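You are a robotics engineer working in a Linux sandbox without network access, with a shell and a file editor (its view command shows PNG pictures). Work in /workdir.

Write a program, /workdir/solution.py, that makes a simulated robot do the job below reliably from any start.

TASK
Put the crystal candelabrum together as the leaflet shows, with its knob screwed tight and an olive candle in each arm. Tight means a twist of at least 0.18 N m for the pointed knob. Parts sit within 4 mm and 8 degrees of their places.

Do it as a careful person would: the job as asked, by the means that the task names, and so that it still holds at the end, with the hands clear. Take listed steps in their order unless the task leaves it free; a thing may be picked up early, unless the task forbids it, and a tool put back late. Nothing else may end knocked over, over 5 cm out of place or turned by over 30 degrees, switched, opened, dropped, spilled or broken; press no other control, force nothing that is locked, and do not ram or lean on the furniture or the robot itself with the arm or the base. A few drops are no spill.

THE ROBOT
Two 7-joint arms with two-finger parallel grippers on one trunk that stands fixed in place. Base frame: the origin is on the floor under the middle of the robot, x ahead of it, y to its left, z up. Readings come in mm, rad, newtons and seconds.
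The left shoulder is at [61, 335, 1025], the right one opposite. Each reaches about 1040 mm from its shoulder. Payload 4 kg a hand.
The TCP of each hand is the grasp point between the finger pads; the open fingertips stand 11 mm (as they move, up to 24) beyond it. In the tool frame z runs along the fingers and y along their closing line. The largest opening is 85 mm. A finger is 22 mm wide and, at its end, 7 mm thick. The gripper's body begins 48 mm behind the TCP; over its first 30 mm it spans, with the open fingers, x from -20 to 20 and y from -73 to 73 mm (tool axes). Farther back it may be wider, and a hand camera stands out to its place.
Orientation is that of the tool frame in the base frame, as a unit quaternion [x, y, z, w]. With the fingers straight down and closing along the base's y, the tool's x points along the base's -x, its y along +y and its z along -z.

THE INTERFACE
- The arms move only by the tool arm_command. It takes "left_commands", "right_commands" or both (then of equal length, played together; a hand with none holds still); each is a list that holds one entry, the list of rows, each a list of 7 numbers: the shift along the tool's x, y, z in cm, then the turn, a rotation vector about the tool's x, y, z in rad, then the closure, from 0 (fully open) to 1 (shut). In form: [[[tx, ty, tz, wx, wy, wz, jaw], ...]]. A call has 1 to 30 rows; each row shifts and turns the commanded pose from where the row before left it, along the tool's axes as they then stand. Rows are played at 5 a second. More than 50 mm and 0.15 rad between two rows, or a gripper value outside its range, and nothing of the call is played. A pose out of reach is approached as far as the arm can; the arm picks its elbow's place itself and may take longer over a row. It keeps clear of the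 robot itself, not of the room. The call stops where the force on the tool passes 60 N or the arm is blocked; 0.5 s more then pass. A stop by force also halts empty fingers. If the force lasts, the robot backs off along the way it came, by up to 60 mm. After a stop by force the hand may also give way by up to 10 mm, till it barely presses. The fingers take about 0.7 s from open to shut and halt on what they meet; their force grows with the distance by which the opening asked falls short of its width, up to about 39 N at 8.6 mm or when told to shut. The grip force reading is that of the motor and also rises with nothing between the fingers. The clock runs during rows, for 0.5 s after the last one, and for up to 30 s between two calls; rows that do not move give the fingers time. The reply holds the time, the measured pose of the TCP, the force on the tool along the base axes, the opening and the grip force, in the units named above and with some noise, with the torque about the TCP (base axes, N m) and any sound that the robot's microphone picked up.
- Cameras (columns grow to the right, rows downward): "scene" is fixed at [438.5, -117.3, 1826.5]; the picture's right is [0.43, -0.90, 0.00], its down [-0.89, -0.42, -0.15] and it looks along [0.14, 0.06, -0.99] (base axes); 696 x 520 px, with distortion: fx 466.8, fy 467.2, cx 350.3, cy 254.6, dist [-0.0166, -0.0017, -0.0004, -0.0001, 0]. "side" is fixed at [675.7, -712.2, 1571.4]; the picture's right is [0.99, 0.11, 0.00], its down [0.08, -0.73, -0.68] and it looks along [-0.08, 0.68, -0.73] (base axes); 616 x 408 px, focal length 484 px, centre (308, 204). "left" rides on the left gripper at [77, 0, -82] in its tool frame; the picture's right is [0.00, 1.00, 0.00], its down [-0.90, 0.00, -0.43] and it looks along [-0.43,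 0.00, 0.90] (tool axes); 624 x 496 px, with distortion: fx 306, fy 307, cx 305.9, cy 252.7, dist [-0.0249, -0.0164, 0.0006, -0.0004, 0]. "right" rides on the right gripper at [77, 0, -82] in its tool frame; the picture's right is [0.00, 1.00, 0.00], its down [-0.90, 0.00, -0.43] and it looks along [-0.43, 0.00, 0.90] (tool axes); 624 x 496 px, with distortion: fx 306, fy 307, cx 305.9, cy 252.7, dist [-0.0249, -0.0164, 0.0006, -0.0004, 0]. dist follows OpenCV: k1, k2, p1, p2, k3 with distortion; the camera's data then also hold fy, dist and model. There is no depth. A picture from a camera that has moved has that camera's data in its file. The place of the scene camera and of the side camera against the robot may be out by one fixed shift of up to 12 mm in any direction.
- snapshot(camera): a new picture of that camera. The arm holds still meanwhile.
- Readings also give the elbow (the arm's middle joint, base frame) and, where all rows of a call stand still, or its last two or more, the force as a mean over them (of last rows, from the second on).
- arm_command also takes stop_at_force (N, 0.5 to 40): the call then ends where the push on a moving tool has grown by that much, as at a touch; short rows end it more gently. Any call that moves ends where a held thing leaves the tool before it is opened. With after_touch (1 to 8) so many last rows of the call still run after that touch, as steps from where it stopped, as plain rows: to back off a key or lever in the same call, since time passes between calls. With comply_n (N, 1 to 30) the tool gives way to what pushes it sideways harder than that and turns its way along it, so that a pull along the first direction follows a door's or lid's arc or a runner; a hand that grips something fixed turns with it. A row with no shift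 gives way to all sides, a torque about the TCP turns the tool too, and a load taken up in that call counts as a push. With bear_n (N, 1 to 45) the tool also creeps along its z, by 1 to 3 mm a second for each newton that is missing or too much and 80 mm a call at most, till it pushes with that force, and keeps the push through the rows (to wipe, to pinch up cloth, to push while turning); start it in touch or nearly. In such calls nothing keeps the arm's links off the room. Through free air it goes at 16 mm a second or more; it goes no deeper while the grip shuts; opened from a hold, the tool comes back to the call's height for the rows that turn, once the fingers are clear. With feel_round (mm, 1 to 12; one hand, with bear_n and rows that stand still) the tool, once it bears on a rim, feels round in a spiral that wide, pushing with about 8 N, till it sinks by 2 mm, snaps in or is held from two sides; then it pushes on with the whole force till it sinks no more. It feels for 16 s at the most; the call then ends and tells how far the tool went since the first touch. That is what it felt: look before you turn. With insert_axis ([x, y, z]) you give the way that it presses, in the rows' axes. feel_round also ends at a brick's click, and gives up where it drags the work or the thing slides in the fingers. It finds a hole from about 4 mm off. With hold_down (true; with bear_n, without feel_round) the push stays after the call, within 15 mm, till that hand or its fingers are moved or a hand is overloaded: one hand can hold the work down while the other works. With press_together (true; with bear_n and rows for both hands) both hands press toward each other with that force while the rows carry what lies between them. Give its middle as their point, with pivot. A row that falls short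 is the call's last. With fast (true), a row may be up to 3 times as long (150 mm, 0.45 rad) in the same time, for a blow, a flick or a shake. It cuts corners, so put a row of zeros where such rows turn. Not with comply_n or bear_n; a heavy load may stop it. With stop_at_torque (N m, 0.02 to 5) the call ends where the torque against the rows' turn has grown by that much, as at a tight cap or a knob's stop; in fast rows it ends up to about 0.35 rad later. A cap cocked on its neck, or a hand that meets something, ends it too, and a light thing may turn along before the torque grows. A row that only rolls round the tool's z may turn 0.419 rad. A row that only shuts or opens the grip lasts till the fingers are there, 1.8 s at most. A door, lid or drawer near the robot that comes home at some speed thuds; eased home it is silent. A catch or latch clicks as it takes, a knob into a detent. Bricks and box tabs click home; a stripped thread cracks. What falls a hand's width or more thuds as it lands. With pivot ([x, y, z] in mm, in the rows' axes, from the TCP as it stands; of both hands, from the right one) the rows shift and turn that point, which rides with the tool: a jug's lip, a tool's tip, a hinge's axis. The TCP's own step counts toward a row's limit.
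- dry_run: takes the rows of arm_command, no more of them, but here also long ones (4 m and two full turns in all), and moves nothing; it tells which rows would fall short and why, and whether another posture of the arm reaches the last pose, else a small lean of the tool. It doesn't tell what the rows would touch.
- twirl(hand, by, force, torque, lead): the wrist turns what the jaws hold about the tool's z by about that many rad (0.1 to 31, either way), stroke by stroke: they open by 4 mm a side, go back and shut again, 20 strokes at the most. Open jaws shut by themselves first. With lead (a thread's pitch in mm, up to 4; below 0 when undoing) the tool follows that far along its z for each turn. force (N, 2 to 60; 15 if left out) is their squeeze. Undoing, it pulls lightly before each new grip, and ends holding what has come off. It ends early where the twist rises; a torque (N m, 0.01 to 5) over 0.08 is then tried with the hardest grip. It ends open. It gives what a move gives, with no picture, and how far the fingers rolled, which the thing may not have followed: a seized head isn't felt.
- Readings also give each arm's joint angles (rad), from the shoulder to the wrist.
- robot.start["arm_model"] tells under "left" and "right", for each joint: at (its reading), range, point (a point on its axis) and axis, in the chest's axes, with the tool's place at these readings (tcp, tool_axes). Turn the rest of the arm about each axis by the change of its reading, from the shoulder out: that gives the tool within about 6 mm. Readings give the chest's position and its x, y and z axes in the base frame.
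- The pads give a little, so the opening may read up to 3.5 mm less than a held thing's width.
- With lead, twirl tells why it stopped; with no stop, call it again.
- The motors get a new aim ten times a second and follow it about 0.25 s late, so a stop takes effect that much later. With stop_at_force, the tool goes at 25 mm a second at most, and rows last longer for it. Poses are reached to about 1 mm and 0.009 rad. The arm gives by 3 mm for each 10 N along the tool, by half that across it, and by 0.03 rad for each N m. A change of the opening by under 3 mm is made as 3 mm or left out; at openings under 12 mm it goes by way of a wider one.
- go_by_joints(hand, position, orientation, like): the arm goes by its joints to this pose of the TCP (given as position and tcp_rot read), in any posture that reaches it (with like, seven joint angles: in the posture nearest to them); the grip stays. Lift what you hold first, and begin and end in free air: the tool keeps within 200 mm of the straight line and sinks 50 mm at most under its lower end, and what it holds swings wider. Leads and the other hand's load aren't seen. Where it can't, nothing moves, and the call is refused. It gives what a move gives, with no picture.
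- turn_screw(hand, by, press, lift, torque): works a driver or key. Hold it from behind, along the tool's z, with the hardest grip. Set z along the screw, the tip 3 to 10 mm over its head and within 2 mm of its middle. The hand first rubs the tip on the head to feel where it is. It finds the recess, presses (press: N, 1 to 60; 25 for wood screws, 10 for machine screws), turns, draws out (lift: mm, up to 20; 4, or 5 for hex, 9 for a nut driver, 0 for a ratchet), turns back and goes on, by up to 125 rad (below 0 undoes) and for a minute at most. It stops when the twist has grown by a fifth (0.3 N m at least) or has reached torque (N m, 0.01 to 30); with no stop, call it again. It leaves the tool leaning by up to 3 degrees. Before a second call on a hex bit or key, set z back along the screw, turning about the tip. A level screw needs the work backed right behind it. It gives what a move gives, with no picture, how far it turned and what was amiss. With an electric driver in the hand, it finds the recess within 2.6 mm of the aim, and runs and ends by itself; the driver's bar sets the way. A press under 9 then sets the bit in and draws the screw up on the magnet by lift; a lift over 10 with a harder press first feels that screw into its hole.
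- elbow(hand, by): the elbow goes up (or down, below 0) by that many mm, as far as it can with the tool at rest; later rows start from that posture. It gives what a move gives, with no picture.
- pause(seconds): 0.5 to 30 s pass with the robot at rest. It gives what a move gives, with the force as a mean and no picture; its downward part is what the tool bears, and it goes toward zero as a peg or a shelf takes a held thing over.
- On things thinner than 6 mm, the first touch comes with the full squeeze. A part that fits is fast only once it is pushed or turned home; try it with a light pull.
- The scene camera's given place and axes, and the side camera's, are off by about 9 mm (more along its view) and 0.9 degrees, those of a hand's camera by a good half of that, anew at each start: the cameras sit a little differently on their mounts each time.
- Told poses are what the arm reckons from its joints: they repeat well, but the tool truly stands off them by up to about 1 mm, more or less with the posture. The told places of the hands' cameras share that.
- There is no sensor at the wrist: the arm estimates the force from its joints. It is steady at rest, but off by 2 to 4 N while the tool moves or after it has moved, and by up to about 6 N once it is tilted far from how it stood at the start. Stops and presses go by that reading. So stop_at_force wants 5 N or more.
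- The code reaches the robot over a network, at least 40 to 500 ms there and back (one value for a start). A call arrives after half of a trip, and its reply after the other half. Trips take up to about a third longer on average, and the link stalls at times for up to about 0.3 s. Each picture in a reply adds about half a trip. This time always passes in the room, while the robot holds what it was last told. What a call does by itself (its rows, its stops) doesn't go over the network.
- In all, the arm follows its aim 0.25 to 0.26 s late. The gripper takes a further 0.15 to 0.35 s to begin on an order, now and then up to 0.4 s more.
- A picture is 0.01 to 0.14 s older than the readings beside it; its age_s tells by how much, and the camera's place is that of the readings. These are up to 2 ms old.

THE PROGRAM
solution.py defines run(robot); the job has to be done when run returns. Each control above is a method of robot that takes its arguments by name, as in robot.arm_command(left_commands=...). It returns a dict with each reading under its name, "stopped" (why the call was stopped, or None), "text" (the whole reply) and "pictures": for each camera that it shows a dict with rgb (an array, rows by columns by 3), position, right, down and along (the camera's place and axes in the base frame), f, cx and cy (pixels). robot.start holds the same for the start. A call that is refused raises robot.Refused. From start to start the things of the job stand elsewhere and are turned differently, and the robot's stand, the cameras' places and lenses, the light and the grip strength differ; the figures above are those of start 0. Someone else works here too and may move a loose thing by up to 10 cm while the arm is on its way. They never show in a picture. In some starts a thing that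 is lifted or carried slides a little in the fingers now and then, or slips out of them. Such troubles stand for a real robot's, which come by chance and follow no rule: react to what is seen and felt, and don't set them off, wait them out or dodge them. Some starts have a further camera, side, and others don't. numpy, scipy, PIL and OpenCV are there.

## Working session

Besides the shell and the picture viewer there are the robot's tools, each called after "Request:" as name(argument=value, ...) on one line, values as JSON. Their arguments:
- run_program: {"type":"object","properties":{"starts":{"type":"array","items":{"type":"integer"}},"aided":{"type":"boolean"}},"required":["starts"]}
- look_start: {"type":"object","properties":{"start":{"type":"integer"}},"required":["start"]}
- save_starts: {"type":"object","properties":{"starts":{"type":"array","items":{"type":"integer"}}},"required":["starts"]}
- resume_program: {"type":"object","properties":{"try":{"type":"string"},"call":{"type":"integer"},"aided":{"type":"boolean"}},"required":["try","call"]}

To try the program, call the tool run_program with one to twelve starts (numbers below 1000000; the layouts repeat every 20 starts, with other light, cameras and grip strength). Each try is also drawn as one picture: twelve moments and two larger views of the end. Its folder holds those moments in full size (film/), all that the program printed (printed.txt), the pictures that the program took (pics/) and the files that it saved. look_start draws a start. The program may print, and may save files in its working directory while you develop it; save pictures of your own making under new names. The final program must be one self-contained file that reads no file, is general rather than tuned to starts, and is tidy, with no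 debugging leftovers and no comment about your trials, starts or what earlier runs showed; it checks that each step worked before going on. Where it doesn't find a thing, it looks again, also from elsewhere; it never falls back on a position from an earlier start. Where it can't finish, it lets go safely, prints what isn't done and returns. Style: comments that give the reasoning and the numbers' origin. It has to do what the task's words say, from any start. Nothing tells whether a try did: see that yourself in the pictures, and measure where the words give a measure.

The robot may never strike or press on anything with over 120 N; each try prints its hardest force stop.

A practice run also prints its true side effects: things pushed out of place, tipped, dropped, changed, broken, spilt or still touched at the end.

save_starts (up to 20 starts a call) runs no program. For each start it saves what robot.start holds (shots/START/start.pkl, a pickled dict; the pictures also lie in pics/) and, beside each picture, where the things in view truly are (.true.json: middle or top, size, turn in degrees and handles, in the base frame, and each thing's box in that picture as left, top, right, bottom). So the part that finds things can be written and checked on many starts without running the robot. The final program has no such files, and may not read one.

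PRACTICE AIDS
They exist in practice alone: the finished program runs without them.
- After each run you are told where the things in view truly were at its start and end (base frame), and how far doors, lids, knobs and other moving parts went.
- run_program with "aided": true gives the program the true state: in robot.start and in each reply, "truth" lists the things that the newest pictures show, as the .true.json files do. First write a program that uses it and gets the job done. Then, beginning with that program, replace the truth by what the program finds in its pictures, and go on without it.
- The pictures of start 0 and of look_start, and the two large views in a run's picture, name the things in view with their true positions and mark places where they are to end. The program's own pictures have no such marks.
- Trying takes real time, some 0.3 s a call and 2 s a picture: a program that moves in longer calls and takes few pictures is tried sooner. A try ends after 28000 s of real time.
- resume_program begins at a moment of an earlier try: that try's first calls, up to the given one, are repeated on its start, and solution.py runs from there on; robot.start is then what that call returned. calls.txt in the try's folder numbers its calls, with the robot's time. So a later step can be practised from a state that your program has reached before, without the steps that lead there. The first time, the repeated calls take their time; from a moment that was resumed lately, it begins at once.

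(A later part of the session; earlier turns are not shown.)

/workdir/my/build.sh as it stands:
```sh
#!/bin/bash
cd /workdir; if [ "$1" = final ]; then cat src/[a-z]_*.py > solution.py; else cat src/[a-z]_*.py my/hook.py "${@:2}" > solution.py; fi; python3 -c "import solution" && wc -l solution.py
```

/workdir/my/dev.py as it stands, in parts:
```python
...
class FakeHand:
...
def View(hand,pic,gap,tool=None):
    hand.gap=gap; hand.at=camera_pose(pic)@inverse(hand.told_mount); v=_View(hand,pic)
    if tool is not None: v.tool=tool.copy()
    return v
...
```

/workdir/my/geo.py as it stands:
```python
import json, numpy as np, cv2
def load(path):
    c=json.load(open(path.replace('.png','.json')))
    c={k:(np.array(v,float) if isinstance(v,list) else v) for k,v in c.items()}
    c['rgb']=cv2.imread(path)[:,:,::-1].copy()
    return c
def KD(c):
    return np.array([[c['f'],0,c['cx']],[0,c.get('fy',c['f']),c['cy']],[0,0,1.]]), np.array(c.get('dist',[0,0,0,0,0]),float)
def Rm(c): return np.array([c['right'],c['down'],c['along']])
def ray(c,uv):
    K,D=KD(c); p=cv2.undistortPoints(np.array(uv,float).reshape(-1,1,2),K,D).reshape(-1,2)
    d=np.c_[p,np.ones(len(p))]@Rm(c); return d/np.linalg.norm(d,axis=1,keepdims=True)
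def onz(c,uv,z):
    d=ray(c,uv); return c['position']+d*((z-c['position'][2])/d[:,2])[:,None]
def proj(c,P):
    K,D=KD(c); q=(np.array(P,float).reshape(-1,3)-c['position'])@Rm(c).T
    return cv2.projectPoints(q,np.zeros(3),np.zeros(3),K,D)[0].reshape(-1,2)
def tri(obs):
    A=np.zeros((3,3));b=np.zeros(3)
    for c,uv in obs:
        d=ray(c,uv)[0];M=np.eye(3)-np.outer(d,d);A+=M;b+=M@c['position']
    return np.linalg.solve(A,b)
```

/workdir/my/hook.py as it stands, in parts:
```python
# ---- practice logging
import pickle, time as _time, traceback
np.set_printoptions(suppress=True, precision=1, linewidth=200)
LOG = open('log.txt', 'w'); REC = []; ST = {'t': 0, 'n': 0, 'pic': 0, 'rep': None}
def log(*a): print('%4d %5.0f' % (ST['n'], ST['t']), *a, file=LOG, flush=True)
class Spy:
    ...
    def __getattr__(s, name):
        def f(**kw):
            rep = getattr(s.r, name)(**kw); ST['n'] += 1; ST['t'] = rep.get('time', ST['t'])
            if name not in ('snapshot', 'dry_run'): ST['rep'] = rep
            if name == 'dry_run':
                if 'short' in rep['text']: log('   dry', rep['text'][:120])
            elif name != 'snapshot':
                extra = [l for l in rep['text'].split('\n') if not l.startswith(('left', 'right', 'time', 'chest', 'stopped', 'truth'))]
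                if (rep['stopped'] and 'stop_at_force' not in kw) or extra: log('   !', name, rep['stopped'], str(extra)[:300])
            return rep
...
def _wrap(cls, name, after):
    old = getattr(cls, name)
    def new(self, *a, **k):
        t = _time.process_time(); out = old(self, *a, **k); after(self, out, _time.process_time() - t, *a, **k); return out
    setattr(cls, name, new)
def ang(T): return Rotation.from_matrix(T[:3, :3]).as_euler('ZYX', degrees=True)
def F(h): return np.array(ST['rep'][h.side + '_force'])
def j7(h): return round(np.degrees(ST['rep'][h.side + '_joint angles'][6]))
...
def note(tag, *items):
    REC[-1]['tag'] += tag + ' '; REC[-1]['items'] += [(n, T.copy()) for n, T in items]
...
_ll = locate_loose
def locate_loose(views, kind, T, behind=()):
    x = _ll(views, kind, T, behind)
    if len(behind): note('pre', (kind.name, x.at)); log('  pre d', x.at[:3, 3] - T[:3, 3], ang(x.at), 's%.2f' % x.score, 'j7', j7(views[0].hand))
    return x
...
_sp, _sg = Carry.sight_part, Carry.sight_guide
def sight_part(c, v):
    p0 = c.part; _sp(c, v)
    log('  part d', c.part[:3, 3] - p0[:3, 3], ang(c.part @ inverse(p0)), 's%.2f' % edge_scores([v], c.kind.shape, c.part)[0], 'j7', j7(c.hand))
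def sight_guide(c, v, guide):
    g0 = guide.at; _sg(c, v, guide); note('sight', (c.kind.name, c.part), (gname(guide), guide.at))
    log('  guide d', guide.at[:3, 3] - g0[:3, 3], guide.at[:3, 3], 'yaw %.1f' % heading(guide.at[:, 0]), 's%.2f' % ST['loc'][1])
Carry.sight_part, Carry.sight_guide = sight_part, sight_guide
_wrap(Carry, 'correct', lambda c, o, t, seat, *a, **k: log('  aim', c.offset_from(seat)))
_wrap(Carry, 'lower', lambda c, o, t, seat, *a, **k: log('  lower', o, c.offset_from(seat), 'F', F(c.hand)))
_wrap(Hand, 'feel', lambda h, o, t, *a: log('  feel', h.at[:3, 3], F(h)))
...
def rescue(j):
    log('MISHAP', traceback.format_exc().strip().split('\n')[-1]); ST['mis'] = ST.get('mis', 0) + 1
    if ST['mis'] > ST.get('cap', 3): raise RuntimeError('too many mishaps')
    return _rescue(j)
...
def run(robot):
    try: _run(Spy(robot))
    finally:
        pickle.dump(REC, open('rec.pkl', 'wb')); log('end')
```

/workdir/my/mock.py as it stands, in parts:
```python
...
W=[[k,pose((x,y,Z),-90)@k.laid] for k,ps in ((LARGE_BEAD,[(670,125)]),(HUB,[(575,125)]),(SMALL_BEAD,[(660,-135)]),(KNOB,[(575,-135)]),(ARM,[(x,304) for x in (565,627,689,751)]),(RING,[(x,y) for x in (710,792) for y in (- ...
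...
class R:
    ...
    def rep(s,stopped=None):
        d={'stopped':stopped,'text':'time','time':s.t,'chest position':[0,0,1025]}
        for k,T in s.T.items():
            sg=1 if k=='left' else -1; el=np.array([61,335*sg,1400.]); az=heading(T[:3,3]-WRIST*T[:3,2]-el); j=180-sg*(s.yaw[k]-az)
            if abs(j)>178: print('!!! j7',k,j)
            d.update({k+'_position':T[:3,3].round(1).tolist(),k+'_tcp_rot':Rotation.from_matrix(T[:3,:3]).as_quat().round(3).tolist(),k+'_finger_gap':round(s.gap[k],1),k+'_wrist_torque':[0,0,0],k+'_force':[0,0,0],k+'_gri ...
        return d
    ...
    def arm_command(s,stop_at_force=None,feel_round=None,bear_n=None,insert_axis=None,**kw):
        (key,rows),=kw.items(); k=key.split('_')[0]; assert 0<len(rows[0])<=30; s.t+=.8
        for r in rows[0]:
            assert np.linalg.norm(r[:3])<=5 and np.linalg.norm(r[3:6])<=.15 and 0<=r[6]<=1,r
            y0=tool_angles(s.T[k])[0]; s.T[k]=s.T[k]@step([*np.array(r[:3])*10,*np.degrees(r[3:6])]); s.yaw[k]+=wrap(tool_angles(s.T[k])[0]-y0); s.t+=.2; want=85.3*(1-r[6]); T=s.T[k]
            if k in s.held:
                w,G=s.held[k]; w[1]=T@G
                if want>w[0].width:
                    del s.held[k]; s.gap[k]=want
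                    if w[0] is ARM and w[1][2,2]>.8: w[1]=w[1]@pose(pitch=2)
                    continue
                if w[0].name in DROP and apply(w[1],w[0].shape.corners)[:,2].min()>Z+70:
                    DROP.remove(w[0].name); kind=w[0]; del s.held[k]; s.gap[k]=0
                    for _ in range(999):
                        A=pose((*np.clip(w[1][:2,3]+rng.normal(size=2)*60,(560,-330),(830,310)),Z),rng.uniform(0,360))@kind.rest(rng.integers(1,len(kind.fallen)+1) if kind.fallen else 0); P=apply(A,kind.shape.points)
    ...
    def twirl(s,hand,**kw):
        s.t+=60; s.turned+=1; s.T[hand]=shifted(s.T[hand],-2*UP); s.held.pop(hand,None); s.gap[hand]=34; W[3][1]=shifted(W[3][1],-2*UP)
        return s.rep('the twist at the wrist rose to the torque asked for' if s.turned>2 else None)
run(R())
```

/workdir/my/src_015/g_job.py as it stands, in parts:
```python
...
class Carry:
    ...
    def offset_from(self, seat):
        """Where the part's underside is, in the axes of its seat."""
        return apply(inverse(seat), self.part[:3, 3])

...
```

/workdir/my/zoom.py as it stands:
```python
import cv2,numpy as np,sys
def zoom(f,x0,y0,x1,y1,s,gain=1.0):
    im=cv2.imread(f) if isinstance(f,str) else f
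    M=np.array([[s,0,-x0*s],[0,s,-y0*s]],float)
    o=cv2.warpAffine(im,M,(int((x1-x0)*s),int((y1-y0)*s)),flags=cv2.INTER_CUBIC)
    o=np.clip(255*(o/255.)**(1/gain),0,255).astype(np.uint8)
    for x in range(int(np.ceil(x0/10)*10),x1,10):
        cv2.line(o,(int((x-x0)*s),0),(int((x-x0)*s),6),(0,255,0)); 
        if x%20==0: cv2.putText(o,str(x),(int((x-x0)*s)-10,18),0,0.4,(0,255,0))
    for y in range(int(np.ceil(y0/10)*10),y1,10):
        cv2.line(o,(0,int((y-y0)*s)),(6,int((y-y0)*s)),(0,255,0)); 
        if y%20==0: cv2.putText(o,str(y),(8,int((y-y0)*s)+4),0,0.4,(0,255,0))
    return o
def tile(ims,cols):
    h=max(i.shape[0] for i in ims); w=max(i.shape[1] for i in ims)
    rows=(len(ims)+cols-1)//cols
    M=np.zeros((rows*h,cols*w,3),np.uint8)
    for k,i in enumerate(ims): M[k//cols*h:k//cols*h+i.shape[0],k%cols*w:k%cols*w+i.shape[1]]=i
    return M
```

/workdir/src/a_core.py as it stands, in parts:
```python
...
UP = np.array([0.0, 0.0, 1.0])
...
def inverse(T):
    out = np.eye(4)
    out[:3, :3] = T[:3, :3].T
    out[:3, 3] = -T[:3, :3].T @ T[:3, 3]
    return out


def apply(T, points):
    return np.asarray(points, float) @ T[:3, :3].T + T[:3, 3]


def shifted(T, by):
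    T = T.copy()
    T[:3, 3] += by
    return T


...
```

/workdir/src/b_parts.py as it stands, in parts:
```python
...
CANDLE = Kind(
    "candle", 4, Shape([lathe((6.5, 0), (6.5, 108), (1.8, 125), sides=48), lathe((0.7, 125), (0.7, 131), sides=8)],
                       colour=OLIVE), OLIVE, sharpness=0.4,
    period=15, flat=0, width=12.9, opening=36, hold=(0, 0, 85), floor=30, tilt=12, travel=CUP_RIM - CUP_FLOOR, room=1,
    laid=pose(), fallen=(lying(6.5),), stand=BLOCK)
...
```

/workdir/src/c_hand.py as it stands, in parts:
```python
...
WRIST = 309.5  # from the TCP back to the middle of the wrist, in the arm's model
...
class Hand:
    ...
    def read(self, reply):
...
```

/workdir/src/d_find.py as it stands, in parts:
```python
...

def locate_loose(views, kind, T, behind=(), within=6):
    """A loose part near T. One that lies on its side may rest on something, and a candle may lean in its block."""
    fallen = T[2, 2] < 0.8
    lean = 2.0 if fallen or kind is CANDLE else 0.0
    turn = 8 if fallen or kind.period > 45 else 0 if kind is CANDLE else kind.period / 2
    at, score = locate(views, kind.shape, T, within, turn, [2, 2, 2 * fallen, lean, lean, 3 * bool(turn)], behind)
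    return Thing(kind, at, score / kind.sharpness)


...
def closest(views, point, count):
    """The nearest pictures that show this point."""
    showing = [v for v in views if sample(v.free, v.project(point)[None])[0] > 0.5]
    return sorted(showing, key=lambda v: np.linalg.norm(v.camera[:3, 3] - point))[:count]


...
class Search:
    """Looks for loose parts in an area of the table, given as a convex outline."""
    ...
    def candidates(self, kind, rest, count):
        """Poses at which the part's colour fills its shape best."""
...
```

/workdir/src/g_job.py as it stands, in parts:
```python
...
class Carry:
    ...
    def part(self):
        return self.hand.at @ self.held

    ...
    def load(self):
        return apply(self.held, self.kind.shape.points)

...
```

```bash
cd /workdir; python3 - <<'EOF'
p='my/hook.py'; s=open(p).read()
s=s.replace("""            if name not in ('snapshot', 'dry_run'): ST['rep'] = rep
""","""            if name not in ('snapshot', 'dry_run'): ST['rep'] = rep
            CALLS.append((ST['n'], name, kw, {k: v for k, v in rep.items() if k != 'pictures'}))
            if name == 'twirl' and 'fingers rolled' not in rep:
                log('NO KEY', list(rep)); rep['fingers rolled'] = float(rep['text'].split('fingers rolled:')[1].split()[0])
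""")
s=s.replace("REC = [];","REC = []; CALLS = [];")
s=s.replace("pickle.dump(REC, open('rec.pkl', 'wb'));","pickle.dump(REC, open('rec.pkl', 'wb')); pickle.dump(CALLS, open('replies.pkl', 'wb'));")
s=s.replace("if 'short' in rep['text']: log('   dry', rep['text'][:120])","if 'short' in rep['text']: log('   dry', rep['text'][:140])")
s=s.replace("""def locate_loose(views, kind, T, behind=()):
    x = _ll(views, kind, T, behind)
    if len(behind): note(""","""def locate_loose(views, kind, T, behind=(), within=6):
    x = _ll(views, kind, T, behind, within)
    if len(behind) and sys._getframe(1).f_code.co_name == 'take': note(""")
s=s.replace("import pickle, time","import sys, pickle, time")
s=s.replace("p0 = c.part; _sp(c, v)\n","p0 = c.part; out = _sp(c, v); v.rec['prior'] = p0\n")
s=s.replace("c.kind.shape, c.part)[0], 'j7', j7(c.hand))\n","c.kind.shape, c.part)[0], 'j7', j7(c.hand)); return out\n")
s=s.replace("    g0 = guide.at; _sg","    g0 = guide.at; ST['guide'] = guide; _sg")
s=s.replace("""_wrap(Carry, 'correct', lambda c, o, t, seat, *a, **k: log('  aim', c.offset_from(seat)))
_wrap(Carry, 'lower', lambda c, o, t, seat, *a, **k: log('  lower', o, c.offset_from(seat), 'F', F(c.hand)))""",
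"""_wrap(Carry, 'approach', lambda c, o, t, T: log('  aim', o, (c.part - T @ c.held)[:3, 3], ang(c.hand.at @ inverse(T))))
_wrap(Carry, 'lower', lambda c, o, t, seat, *a, **k: log('  lower', o, apply(inverse(seat), c.part[:3, 3]), 'F', F(c.hand)))
_wrap(Carry, 'lay_down', lambda c, o, t, T: log('  laid', c.thing.middle))""")
s=s.replace("ST.get('cap', 3)","ST.get('cap', 8)")
open(p,'w').write(s)
p='my/mock.py'; s=open(p).read()
s=s.replace("return s.rep('the twist at the wrist rose to the torque asked for' if s.turned>2 else None)","return s.rep('the twist at the wrist rose to the torque asked for' if s.turned>2 else None)|{'fingers rolled':15. if s.turned<4 else 0.}")
s=s.replace("s.T[hand]=shifted(s.T[hand],-2*UP); s.held.pop(hand,None); s.gap[hand]=34; W[3][1]=shifted(W[3][1],-2*UP)","d=-2*UP*(s.turned<4); s.T[hand]=shifted(s.T[hand],d); s.held.pop(hand,None); s.gap[hand]=34; W[3][1]=shifted(W[3][1],d)")
s=s.replace("""            if k in s.held:
                w,G""","""            if np.linalg.norm(T[:3,3]-WRIST*T[:3,2]-(61,335*(1 if k=='left' else -1),1025))>733: print('!!! reach',T[:3,3])
            if k in s.held:
                w,G""")
open(p,'w').write(s)
EOF
my/build.sh dev && time python3 my/mock.py 0; cut -c1-200 /tmp/mock/log.txt | head -70
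```

```text
1572 solution.py
arm: the arm met nothing at its place
done: the candelabrum is together
  30    47 stock 3.3s base [605.1 -10.1 746.6] -0.02 off [0.1 1.4 0. ] mat [ 520.1 -370.1] [870.1 349.9] missing {'candle': 2}
  30    47       arm [566. 251. 788.]  s1.02; arm [689. 251. 788.]  s0.99; arm [627. 251. 788.]  s0.98; arm [750. 251. 788.]  s0.87; ring [ 791. -314.  752.]  s2.12; ring [ 709. -313.  752.]  s2.04; r
  55    72 stock 3.9s base [605.1 -10.1 746.6] -0.02 off [0.1 1.4 0. ] mat [ 520.1 -370.1] [870.1 349.9] missing {}
  55    72       arm [565. 251. 788.]  s1.15; arm [689. 251. 788.]  s1.17; arm [627. 251. 788.]  s1.17; arm [751. 251. 788.]  s1.18; ring [ 791. -313.  752.]  s2.18; ring [ 710. -313.  752.]  s2.30; r
  56    72 PLAN 0.4s large bead right from [670. 124. 772.] [-155.4   40.    -0. ] to [605. -10. 783.] [-157.5   40.    -0. ]
  58    76   pre d [0.4 2.3 0. ] [0.9 0.  0. ] s1.26 j7 -17
  62    83   took gap 44.3 grip 0 held [-0.  0.  0.]
  64    86   part d [-0.4  0.  -0.5] [-0.1  0.3 -0.2] s0.72 j7 -12
  64    86   guide d [-0.   0.9  0. ] [605.   -9.1 746.6] yaw -0.0 s0.96
  67    90   aim True [-0.1  0.  -0. ] [0.  0.  0.1]
  69    98   lower True [ 0.  -0.1 -0.5] F [0 0 0]
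  73   102   shows True [ 0.4 -0.4  0. ] s1.79
  74   102 PLAN 0.4s hub right from [575. 124. 758.] [-180.   25.    0.] to [605.  -9. 835.] [-180.   25.    0.]
  76   106   pre d [0.7 2.1 0. ] [-0.1  0.   0. ] s0.96 j7 -50
  80   113   took gap 58 grip 0 held [-0.   0.  -0.1]
  82   117   part d [ 0.1 -0.  -0.4] [ 0.1  0.1 -0. ] s0.51 j7 -39
  82   117   guide d [0.4 0.4 0. ] [605.5  -8.7 746.6] yaw -0.0 s0.97
  85   121   aim True [ 0. -0. -0.] [ 0. -0.  0.]
  86   126   lower True [ 0.  -0.  -0.4] F [0 0 0]
  90   130   shows True [-0.2 -0.   0. ] s0.57
  91   130 PLAN 0.4s small bead right from [ 660. -135.  765.] [-156.   10.    0.] to [605.  -9. 857.] [-112.5   10.     0. ]
  93   134   pre d [0.6 2.1 0. ] [-2.8  0.   0. ] s1.26 j7 6
  97   140   took gap 30.3 grip 0 held [0. 0. 0.]
  99   144   part d [-0.  -0.2 -0.1] [ 0.   0.3 -0.6] s0.56 j7 40
  99   144   guide d [-0.2  0.4  0. ] [605.2  -8.3 746.6] yaw -0.0 s0.85
 102   148   aim True [ 0.1 -0.  -0. ] [-0.1 -0.   0.1]
 103   152   lower True [ 0.1 -0.  -0. ] F [0 0 0]
 107   156   shows True [-0.1 -0.2  0. ] s1.09
 108   156 PLAN 0.6s knob right from [ 575. -134.  758.] [-74.5   0.    0. ] to [605.  -8. 899.] [-75.   0.   0.]
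 110   160   pre d [0.2 1.5 0. ] [-0.2  0.   0. ] s1.39 j7 84
 114   167   took gap 26.2 grip 0 held [0.1 0.  0. ]
 116   170   part d [ 0.1  0.1 -0.2] [ 0.  -0.1 -0.5] s0.71 j7 74
 116   170   guide d [-0.2  0.1  0. ] [605.   -8.2 746.6] yaw -0.0 s0.90
 119   174   aim True [-0.1 -0.1  0. ] [-0. -0. -0.]
 120   177   lower True [-0.1 -0.1 -0.2] F [0 0 0]
 123   357    ! twirl the twist at the wrist rose to the torque asked for []
 124   417    ! twirl the twist at the wrist rose to the torque asked for []
 124   417   tight [605.   -8.6 919. ]
 128   421   shows True [-0.  -0.4  0. ] s1.03
 129   421 PLAN 0.3s arm right from [565. 251. 788.] [-181.1   25.    -3. ] to [627.  -9. 837.] [-90.  25.   0.]
 131   426   pre d [0.4 2.5 0. ] [-90.    2.7   0. ] s1.19 j7 -58
 135   433   took gap 20.8 grip 0 held [ 0.   0.  -0.1]
 137   439   part d [ 0.5 -7.4  0.1] [ 6.4  0.  -0.3] s0.64 j7 73
 137   439   guide d [0.3 0.7 0. ] [605.8  -8.1 834.6] yaw 0.1 s0.33
 140   444   aim True [-0.   0.1 -0.1] [-0.   0.1 -0.1]
 141   445   lower True [-0.   0.1 19.4] F [0 0 0]
 143   448   part d [ 0.5 -7.8  0. ] [ 6.8  0.  -0.1] s0.66 j7 67
 143   448   guide d [-0.  -0.2  0. ] [605.7  -8.3 834.6] yaw 0.0 s0.33
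 146   453   aim True [-0.  0.  0.] [-0.  0.  0.]
 147   457   lower False [-0.  -0.1 -6.7] F [0 0 0]
 148   458   lower False [ -0.   -0.1 -12.7] F [0 0 0]
 148   458 MISHAP Mishap: the arm met nothing at its place
 153   471   laid [562.2 253.  784.7]
 178   497 stock 2.6s base [605.1 -10.1 746.6] -0.02 off [0.1 1.4 0. ] mat [ 520.1 -370.1] [870.1 349.9] missing {}
 178   497       arm [689. 251. 788.]  s1.19; arm [627. 251. 788.]  s1.16; arm [750. 251. 788.]  s1.17; ring [ 791. -314.  752.]  s2.24; ring [ 709. -314.  752.]  s2.29; ring [ 709. -219.  752.]  s2.3
 179   497 PLAN 0.1s arm left from [565. 250. 785.] [180.8 -14.8  -2.8] to [627.  -8. 837.] [270. -15.   0.]
 181   500   pre d [ 0.8 -1.2  0. ] [-88.1   2.7   0.2] s1.21 j7 -12
 185   507   took gap 20.8 grip 0 held [-0.  0. -0.]
 187   512   part d [-0.5  0.3 -0.2] [-0.7  0.2 -1.1] s0.73 j7 -112
 187   512   guide d [-0.1 -2.5  0. ] [605.6 -10.8 834.6] yaw 0.1 s0.49
 190   517   aim True [ 0.  -0.1 -0. ] [ 0.  -0.   0.1]
 191   520   lower True [ 0.  -0.1  0.2] F [0 0 0]
 195   525   shows True [ 0.1 -1.   0. ] s1.20
 196   525 PLAN 0.1s arm left from [627. 251. 788.] [179.   15.   -2.8] to [606. -32. 837.] [180.1  15.    0. ]
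 198   529   pre d [ 0.2 -0.3  0. ] [-89.6   2.7   0. ] s1.17 j7 -12
 202   536   took gap 20.8 grip 0 held [ 0.  0. -0.]
 204   541   part d [ 0.  -0.3 -0.3] [ 0.1  0.1 -0.3] s0.61 j7 -43
 204   541   guide d [-0.2 -1.4  0. ] [605.4 -12.2 834.6] yaw -0.2 s0.53
 207   545   aim True [-0.  0.  0.] [-0.1 -0.   0. ]
 208   548   lower True [-0.  -0.  -0.4] F [0 0 0]
real	0m30.983s
user	0m33.147s
sys	0m0.428s
```

```bash
cd /workdir; cat my/mv.py; python3 my/mv.py 137 143; grep -n "stock" -A1 /tmp/mock/log.txt | head -2 | tr ';' '\n' | grep candle
```

```text
"""show sights of the mock: mv.py n n n"""
from dev import *
R=pickle.load(open('/tmp/mock/rec.pkl','rb')); ims=[]
for n in map(int,sys.argv[1:]):
    r=[r for r in R if r['n']==n][0]
    H=FakeHand(r['side']); H.told_mount=r['told']; H.mount=r['mount']; H.calibrated=True
    C=r['tool']@r['told']; pic=dict(rgb=cv2.imread('/tmp/mock/pic_%03d_%s.png'%(n,r['side']))[...,::-1],position=C[:3,3],right=C[:3,0],down=C[:3,1],along=C[:3,2],f=306,cx=306,cy=252)
    v=View(H,pic,r['gap'],r['tool']); ims.append(label(show(v,[(SHAPES[k],T) for k,T in r['items']],s=2.5,box_=(220,130,400,480)),'%d %s'%(n,r['tag'])))
cv2.imwrite('/tmp/v.png',hcat(ims))
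1:  30    47 stock 3.3s base [605.1 -10.1 746.6] -0.02 off [0.1 1.4 0. ] mat [ 520.1 -370.1] [870.1 349.9] missing {'candle': 2}
 candle [ 625. -308.  805.]  s0.69
 candle [ 561. -308.  805.]  s0.59
```

View /tmp/v.png

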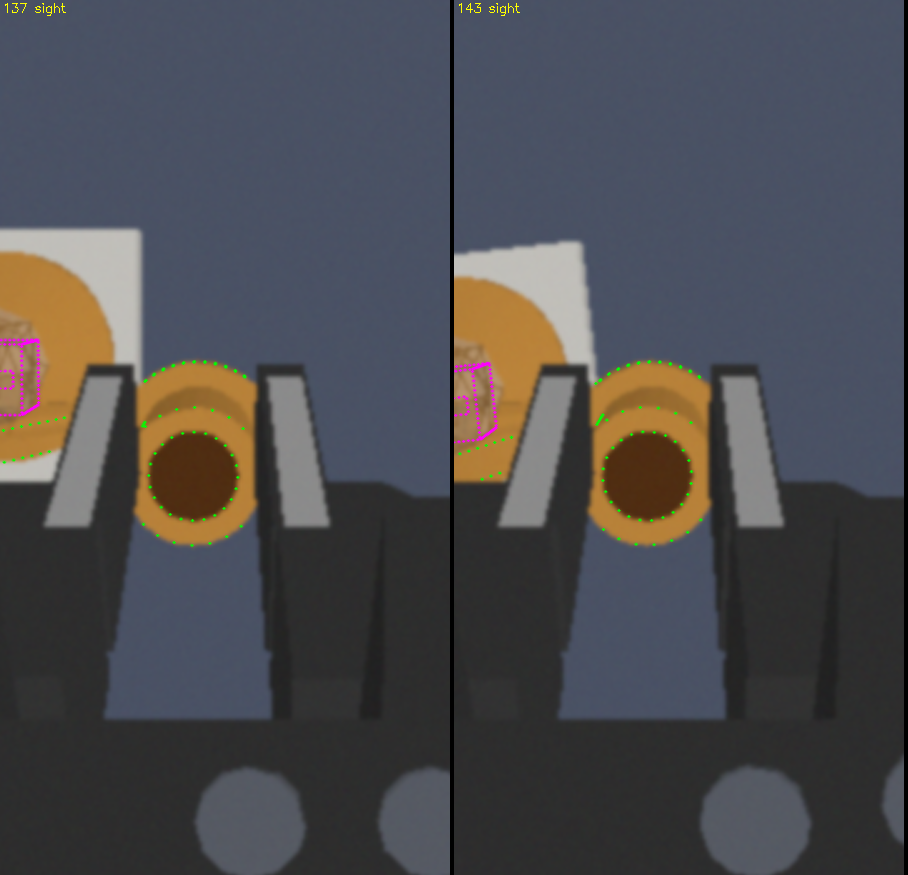

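```bash
cd /workdir; cat > my/t25.py <<'EOF'
from dev import *
R=pickle.load(open('/tmp/mock/rec.pkl','rb')); vs=[]
for r in R:
  if r['n']<=30:
    H=FakeHand(r['side']); H.told_mount=r['told']; H.mount=r['mount']; H.calibrated=True
    C=r['tool']@r['told']; pic=dict(rgb=cv2.imread('/tmp/mock/pic_%03d_%s.png'%(r['n'],r['side']))[...,::-1],position=C[:3,3],right=C[:3,0],down=C[:3,1],along=C[:3,2],f=306,cx=306,cy=252)
    vs.append(View(H,pic,r['gap'],r['tool']))
mat=np.array([[520,-370],[870,-370],[870,350],[520,350.]]); S=Search(vs,mat,746.6)
for f,T in S.candidates(CANDLE,0,6):
    V=closest(vs,apply(T,CANDLE.shape.middle),4); x=locate_loose(V,CANDLE,T); print(round(f,2),T[:3,3],len(V),x.at[:3,3],round(x.score,2))
EOF
python3 my/t25.py
```

```text
0.32 [ 624.9 -310.1  746.6] 4 [ 625.12 -307.96  746.61] 0.93
0.29 [ 558.9 -310.1  746.6] 4 [ 561.33 -307.4   746.64] 0.87
0.23 [ 624.9 -229.1  746.6] 4 [ 625.14 -229.59  746.6 ] 0.82
0.22 [ 561.9 -229.1  746.6] 4 [ 560.71 -228.66  746.59] 0.86
0.13 [ 624.9 -370.1  746.6] 3 [ 626.26 -376.5   746.86] 0.62
0.1 [ 552.9 -370.1  746.6] 3 [ 554.37 -376.35  746.61] 0.42
```

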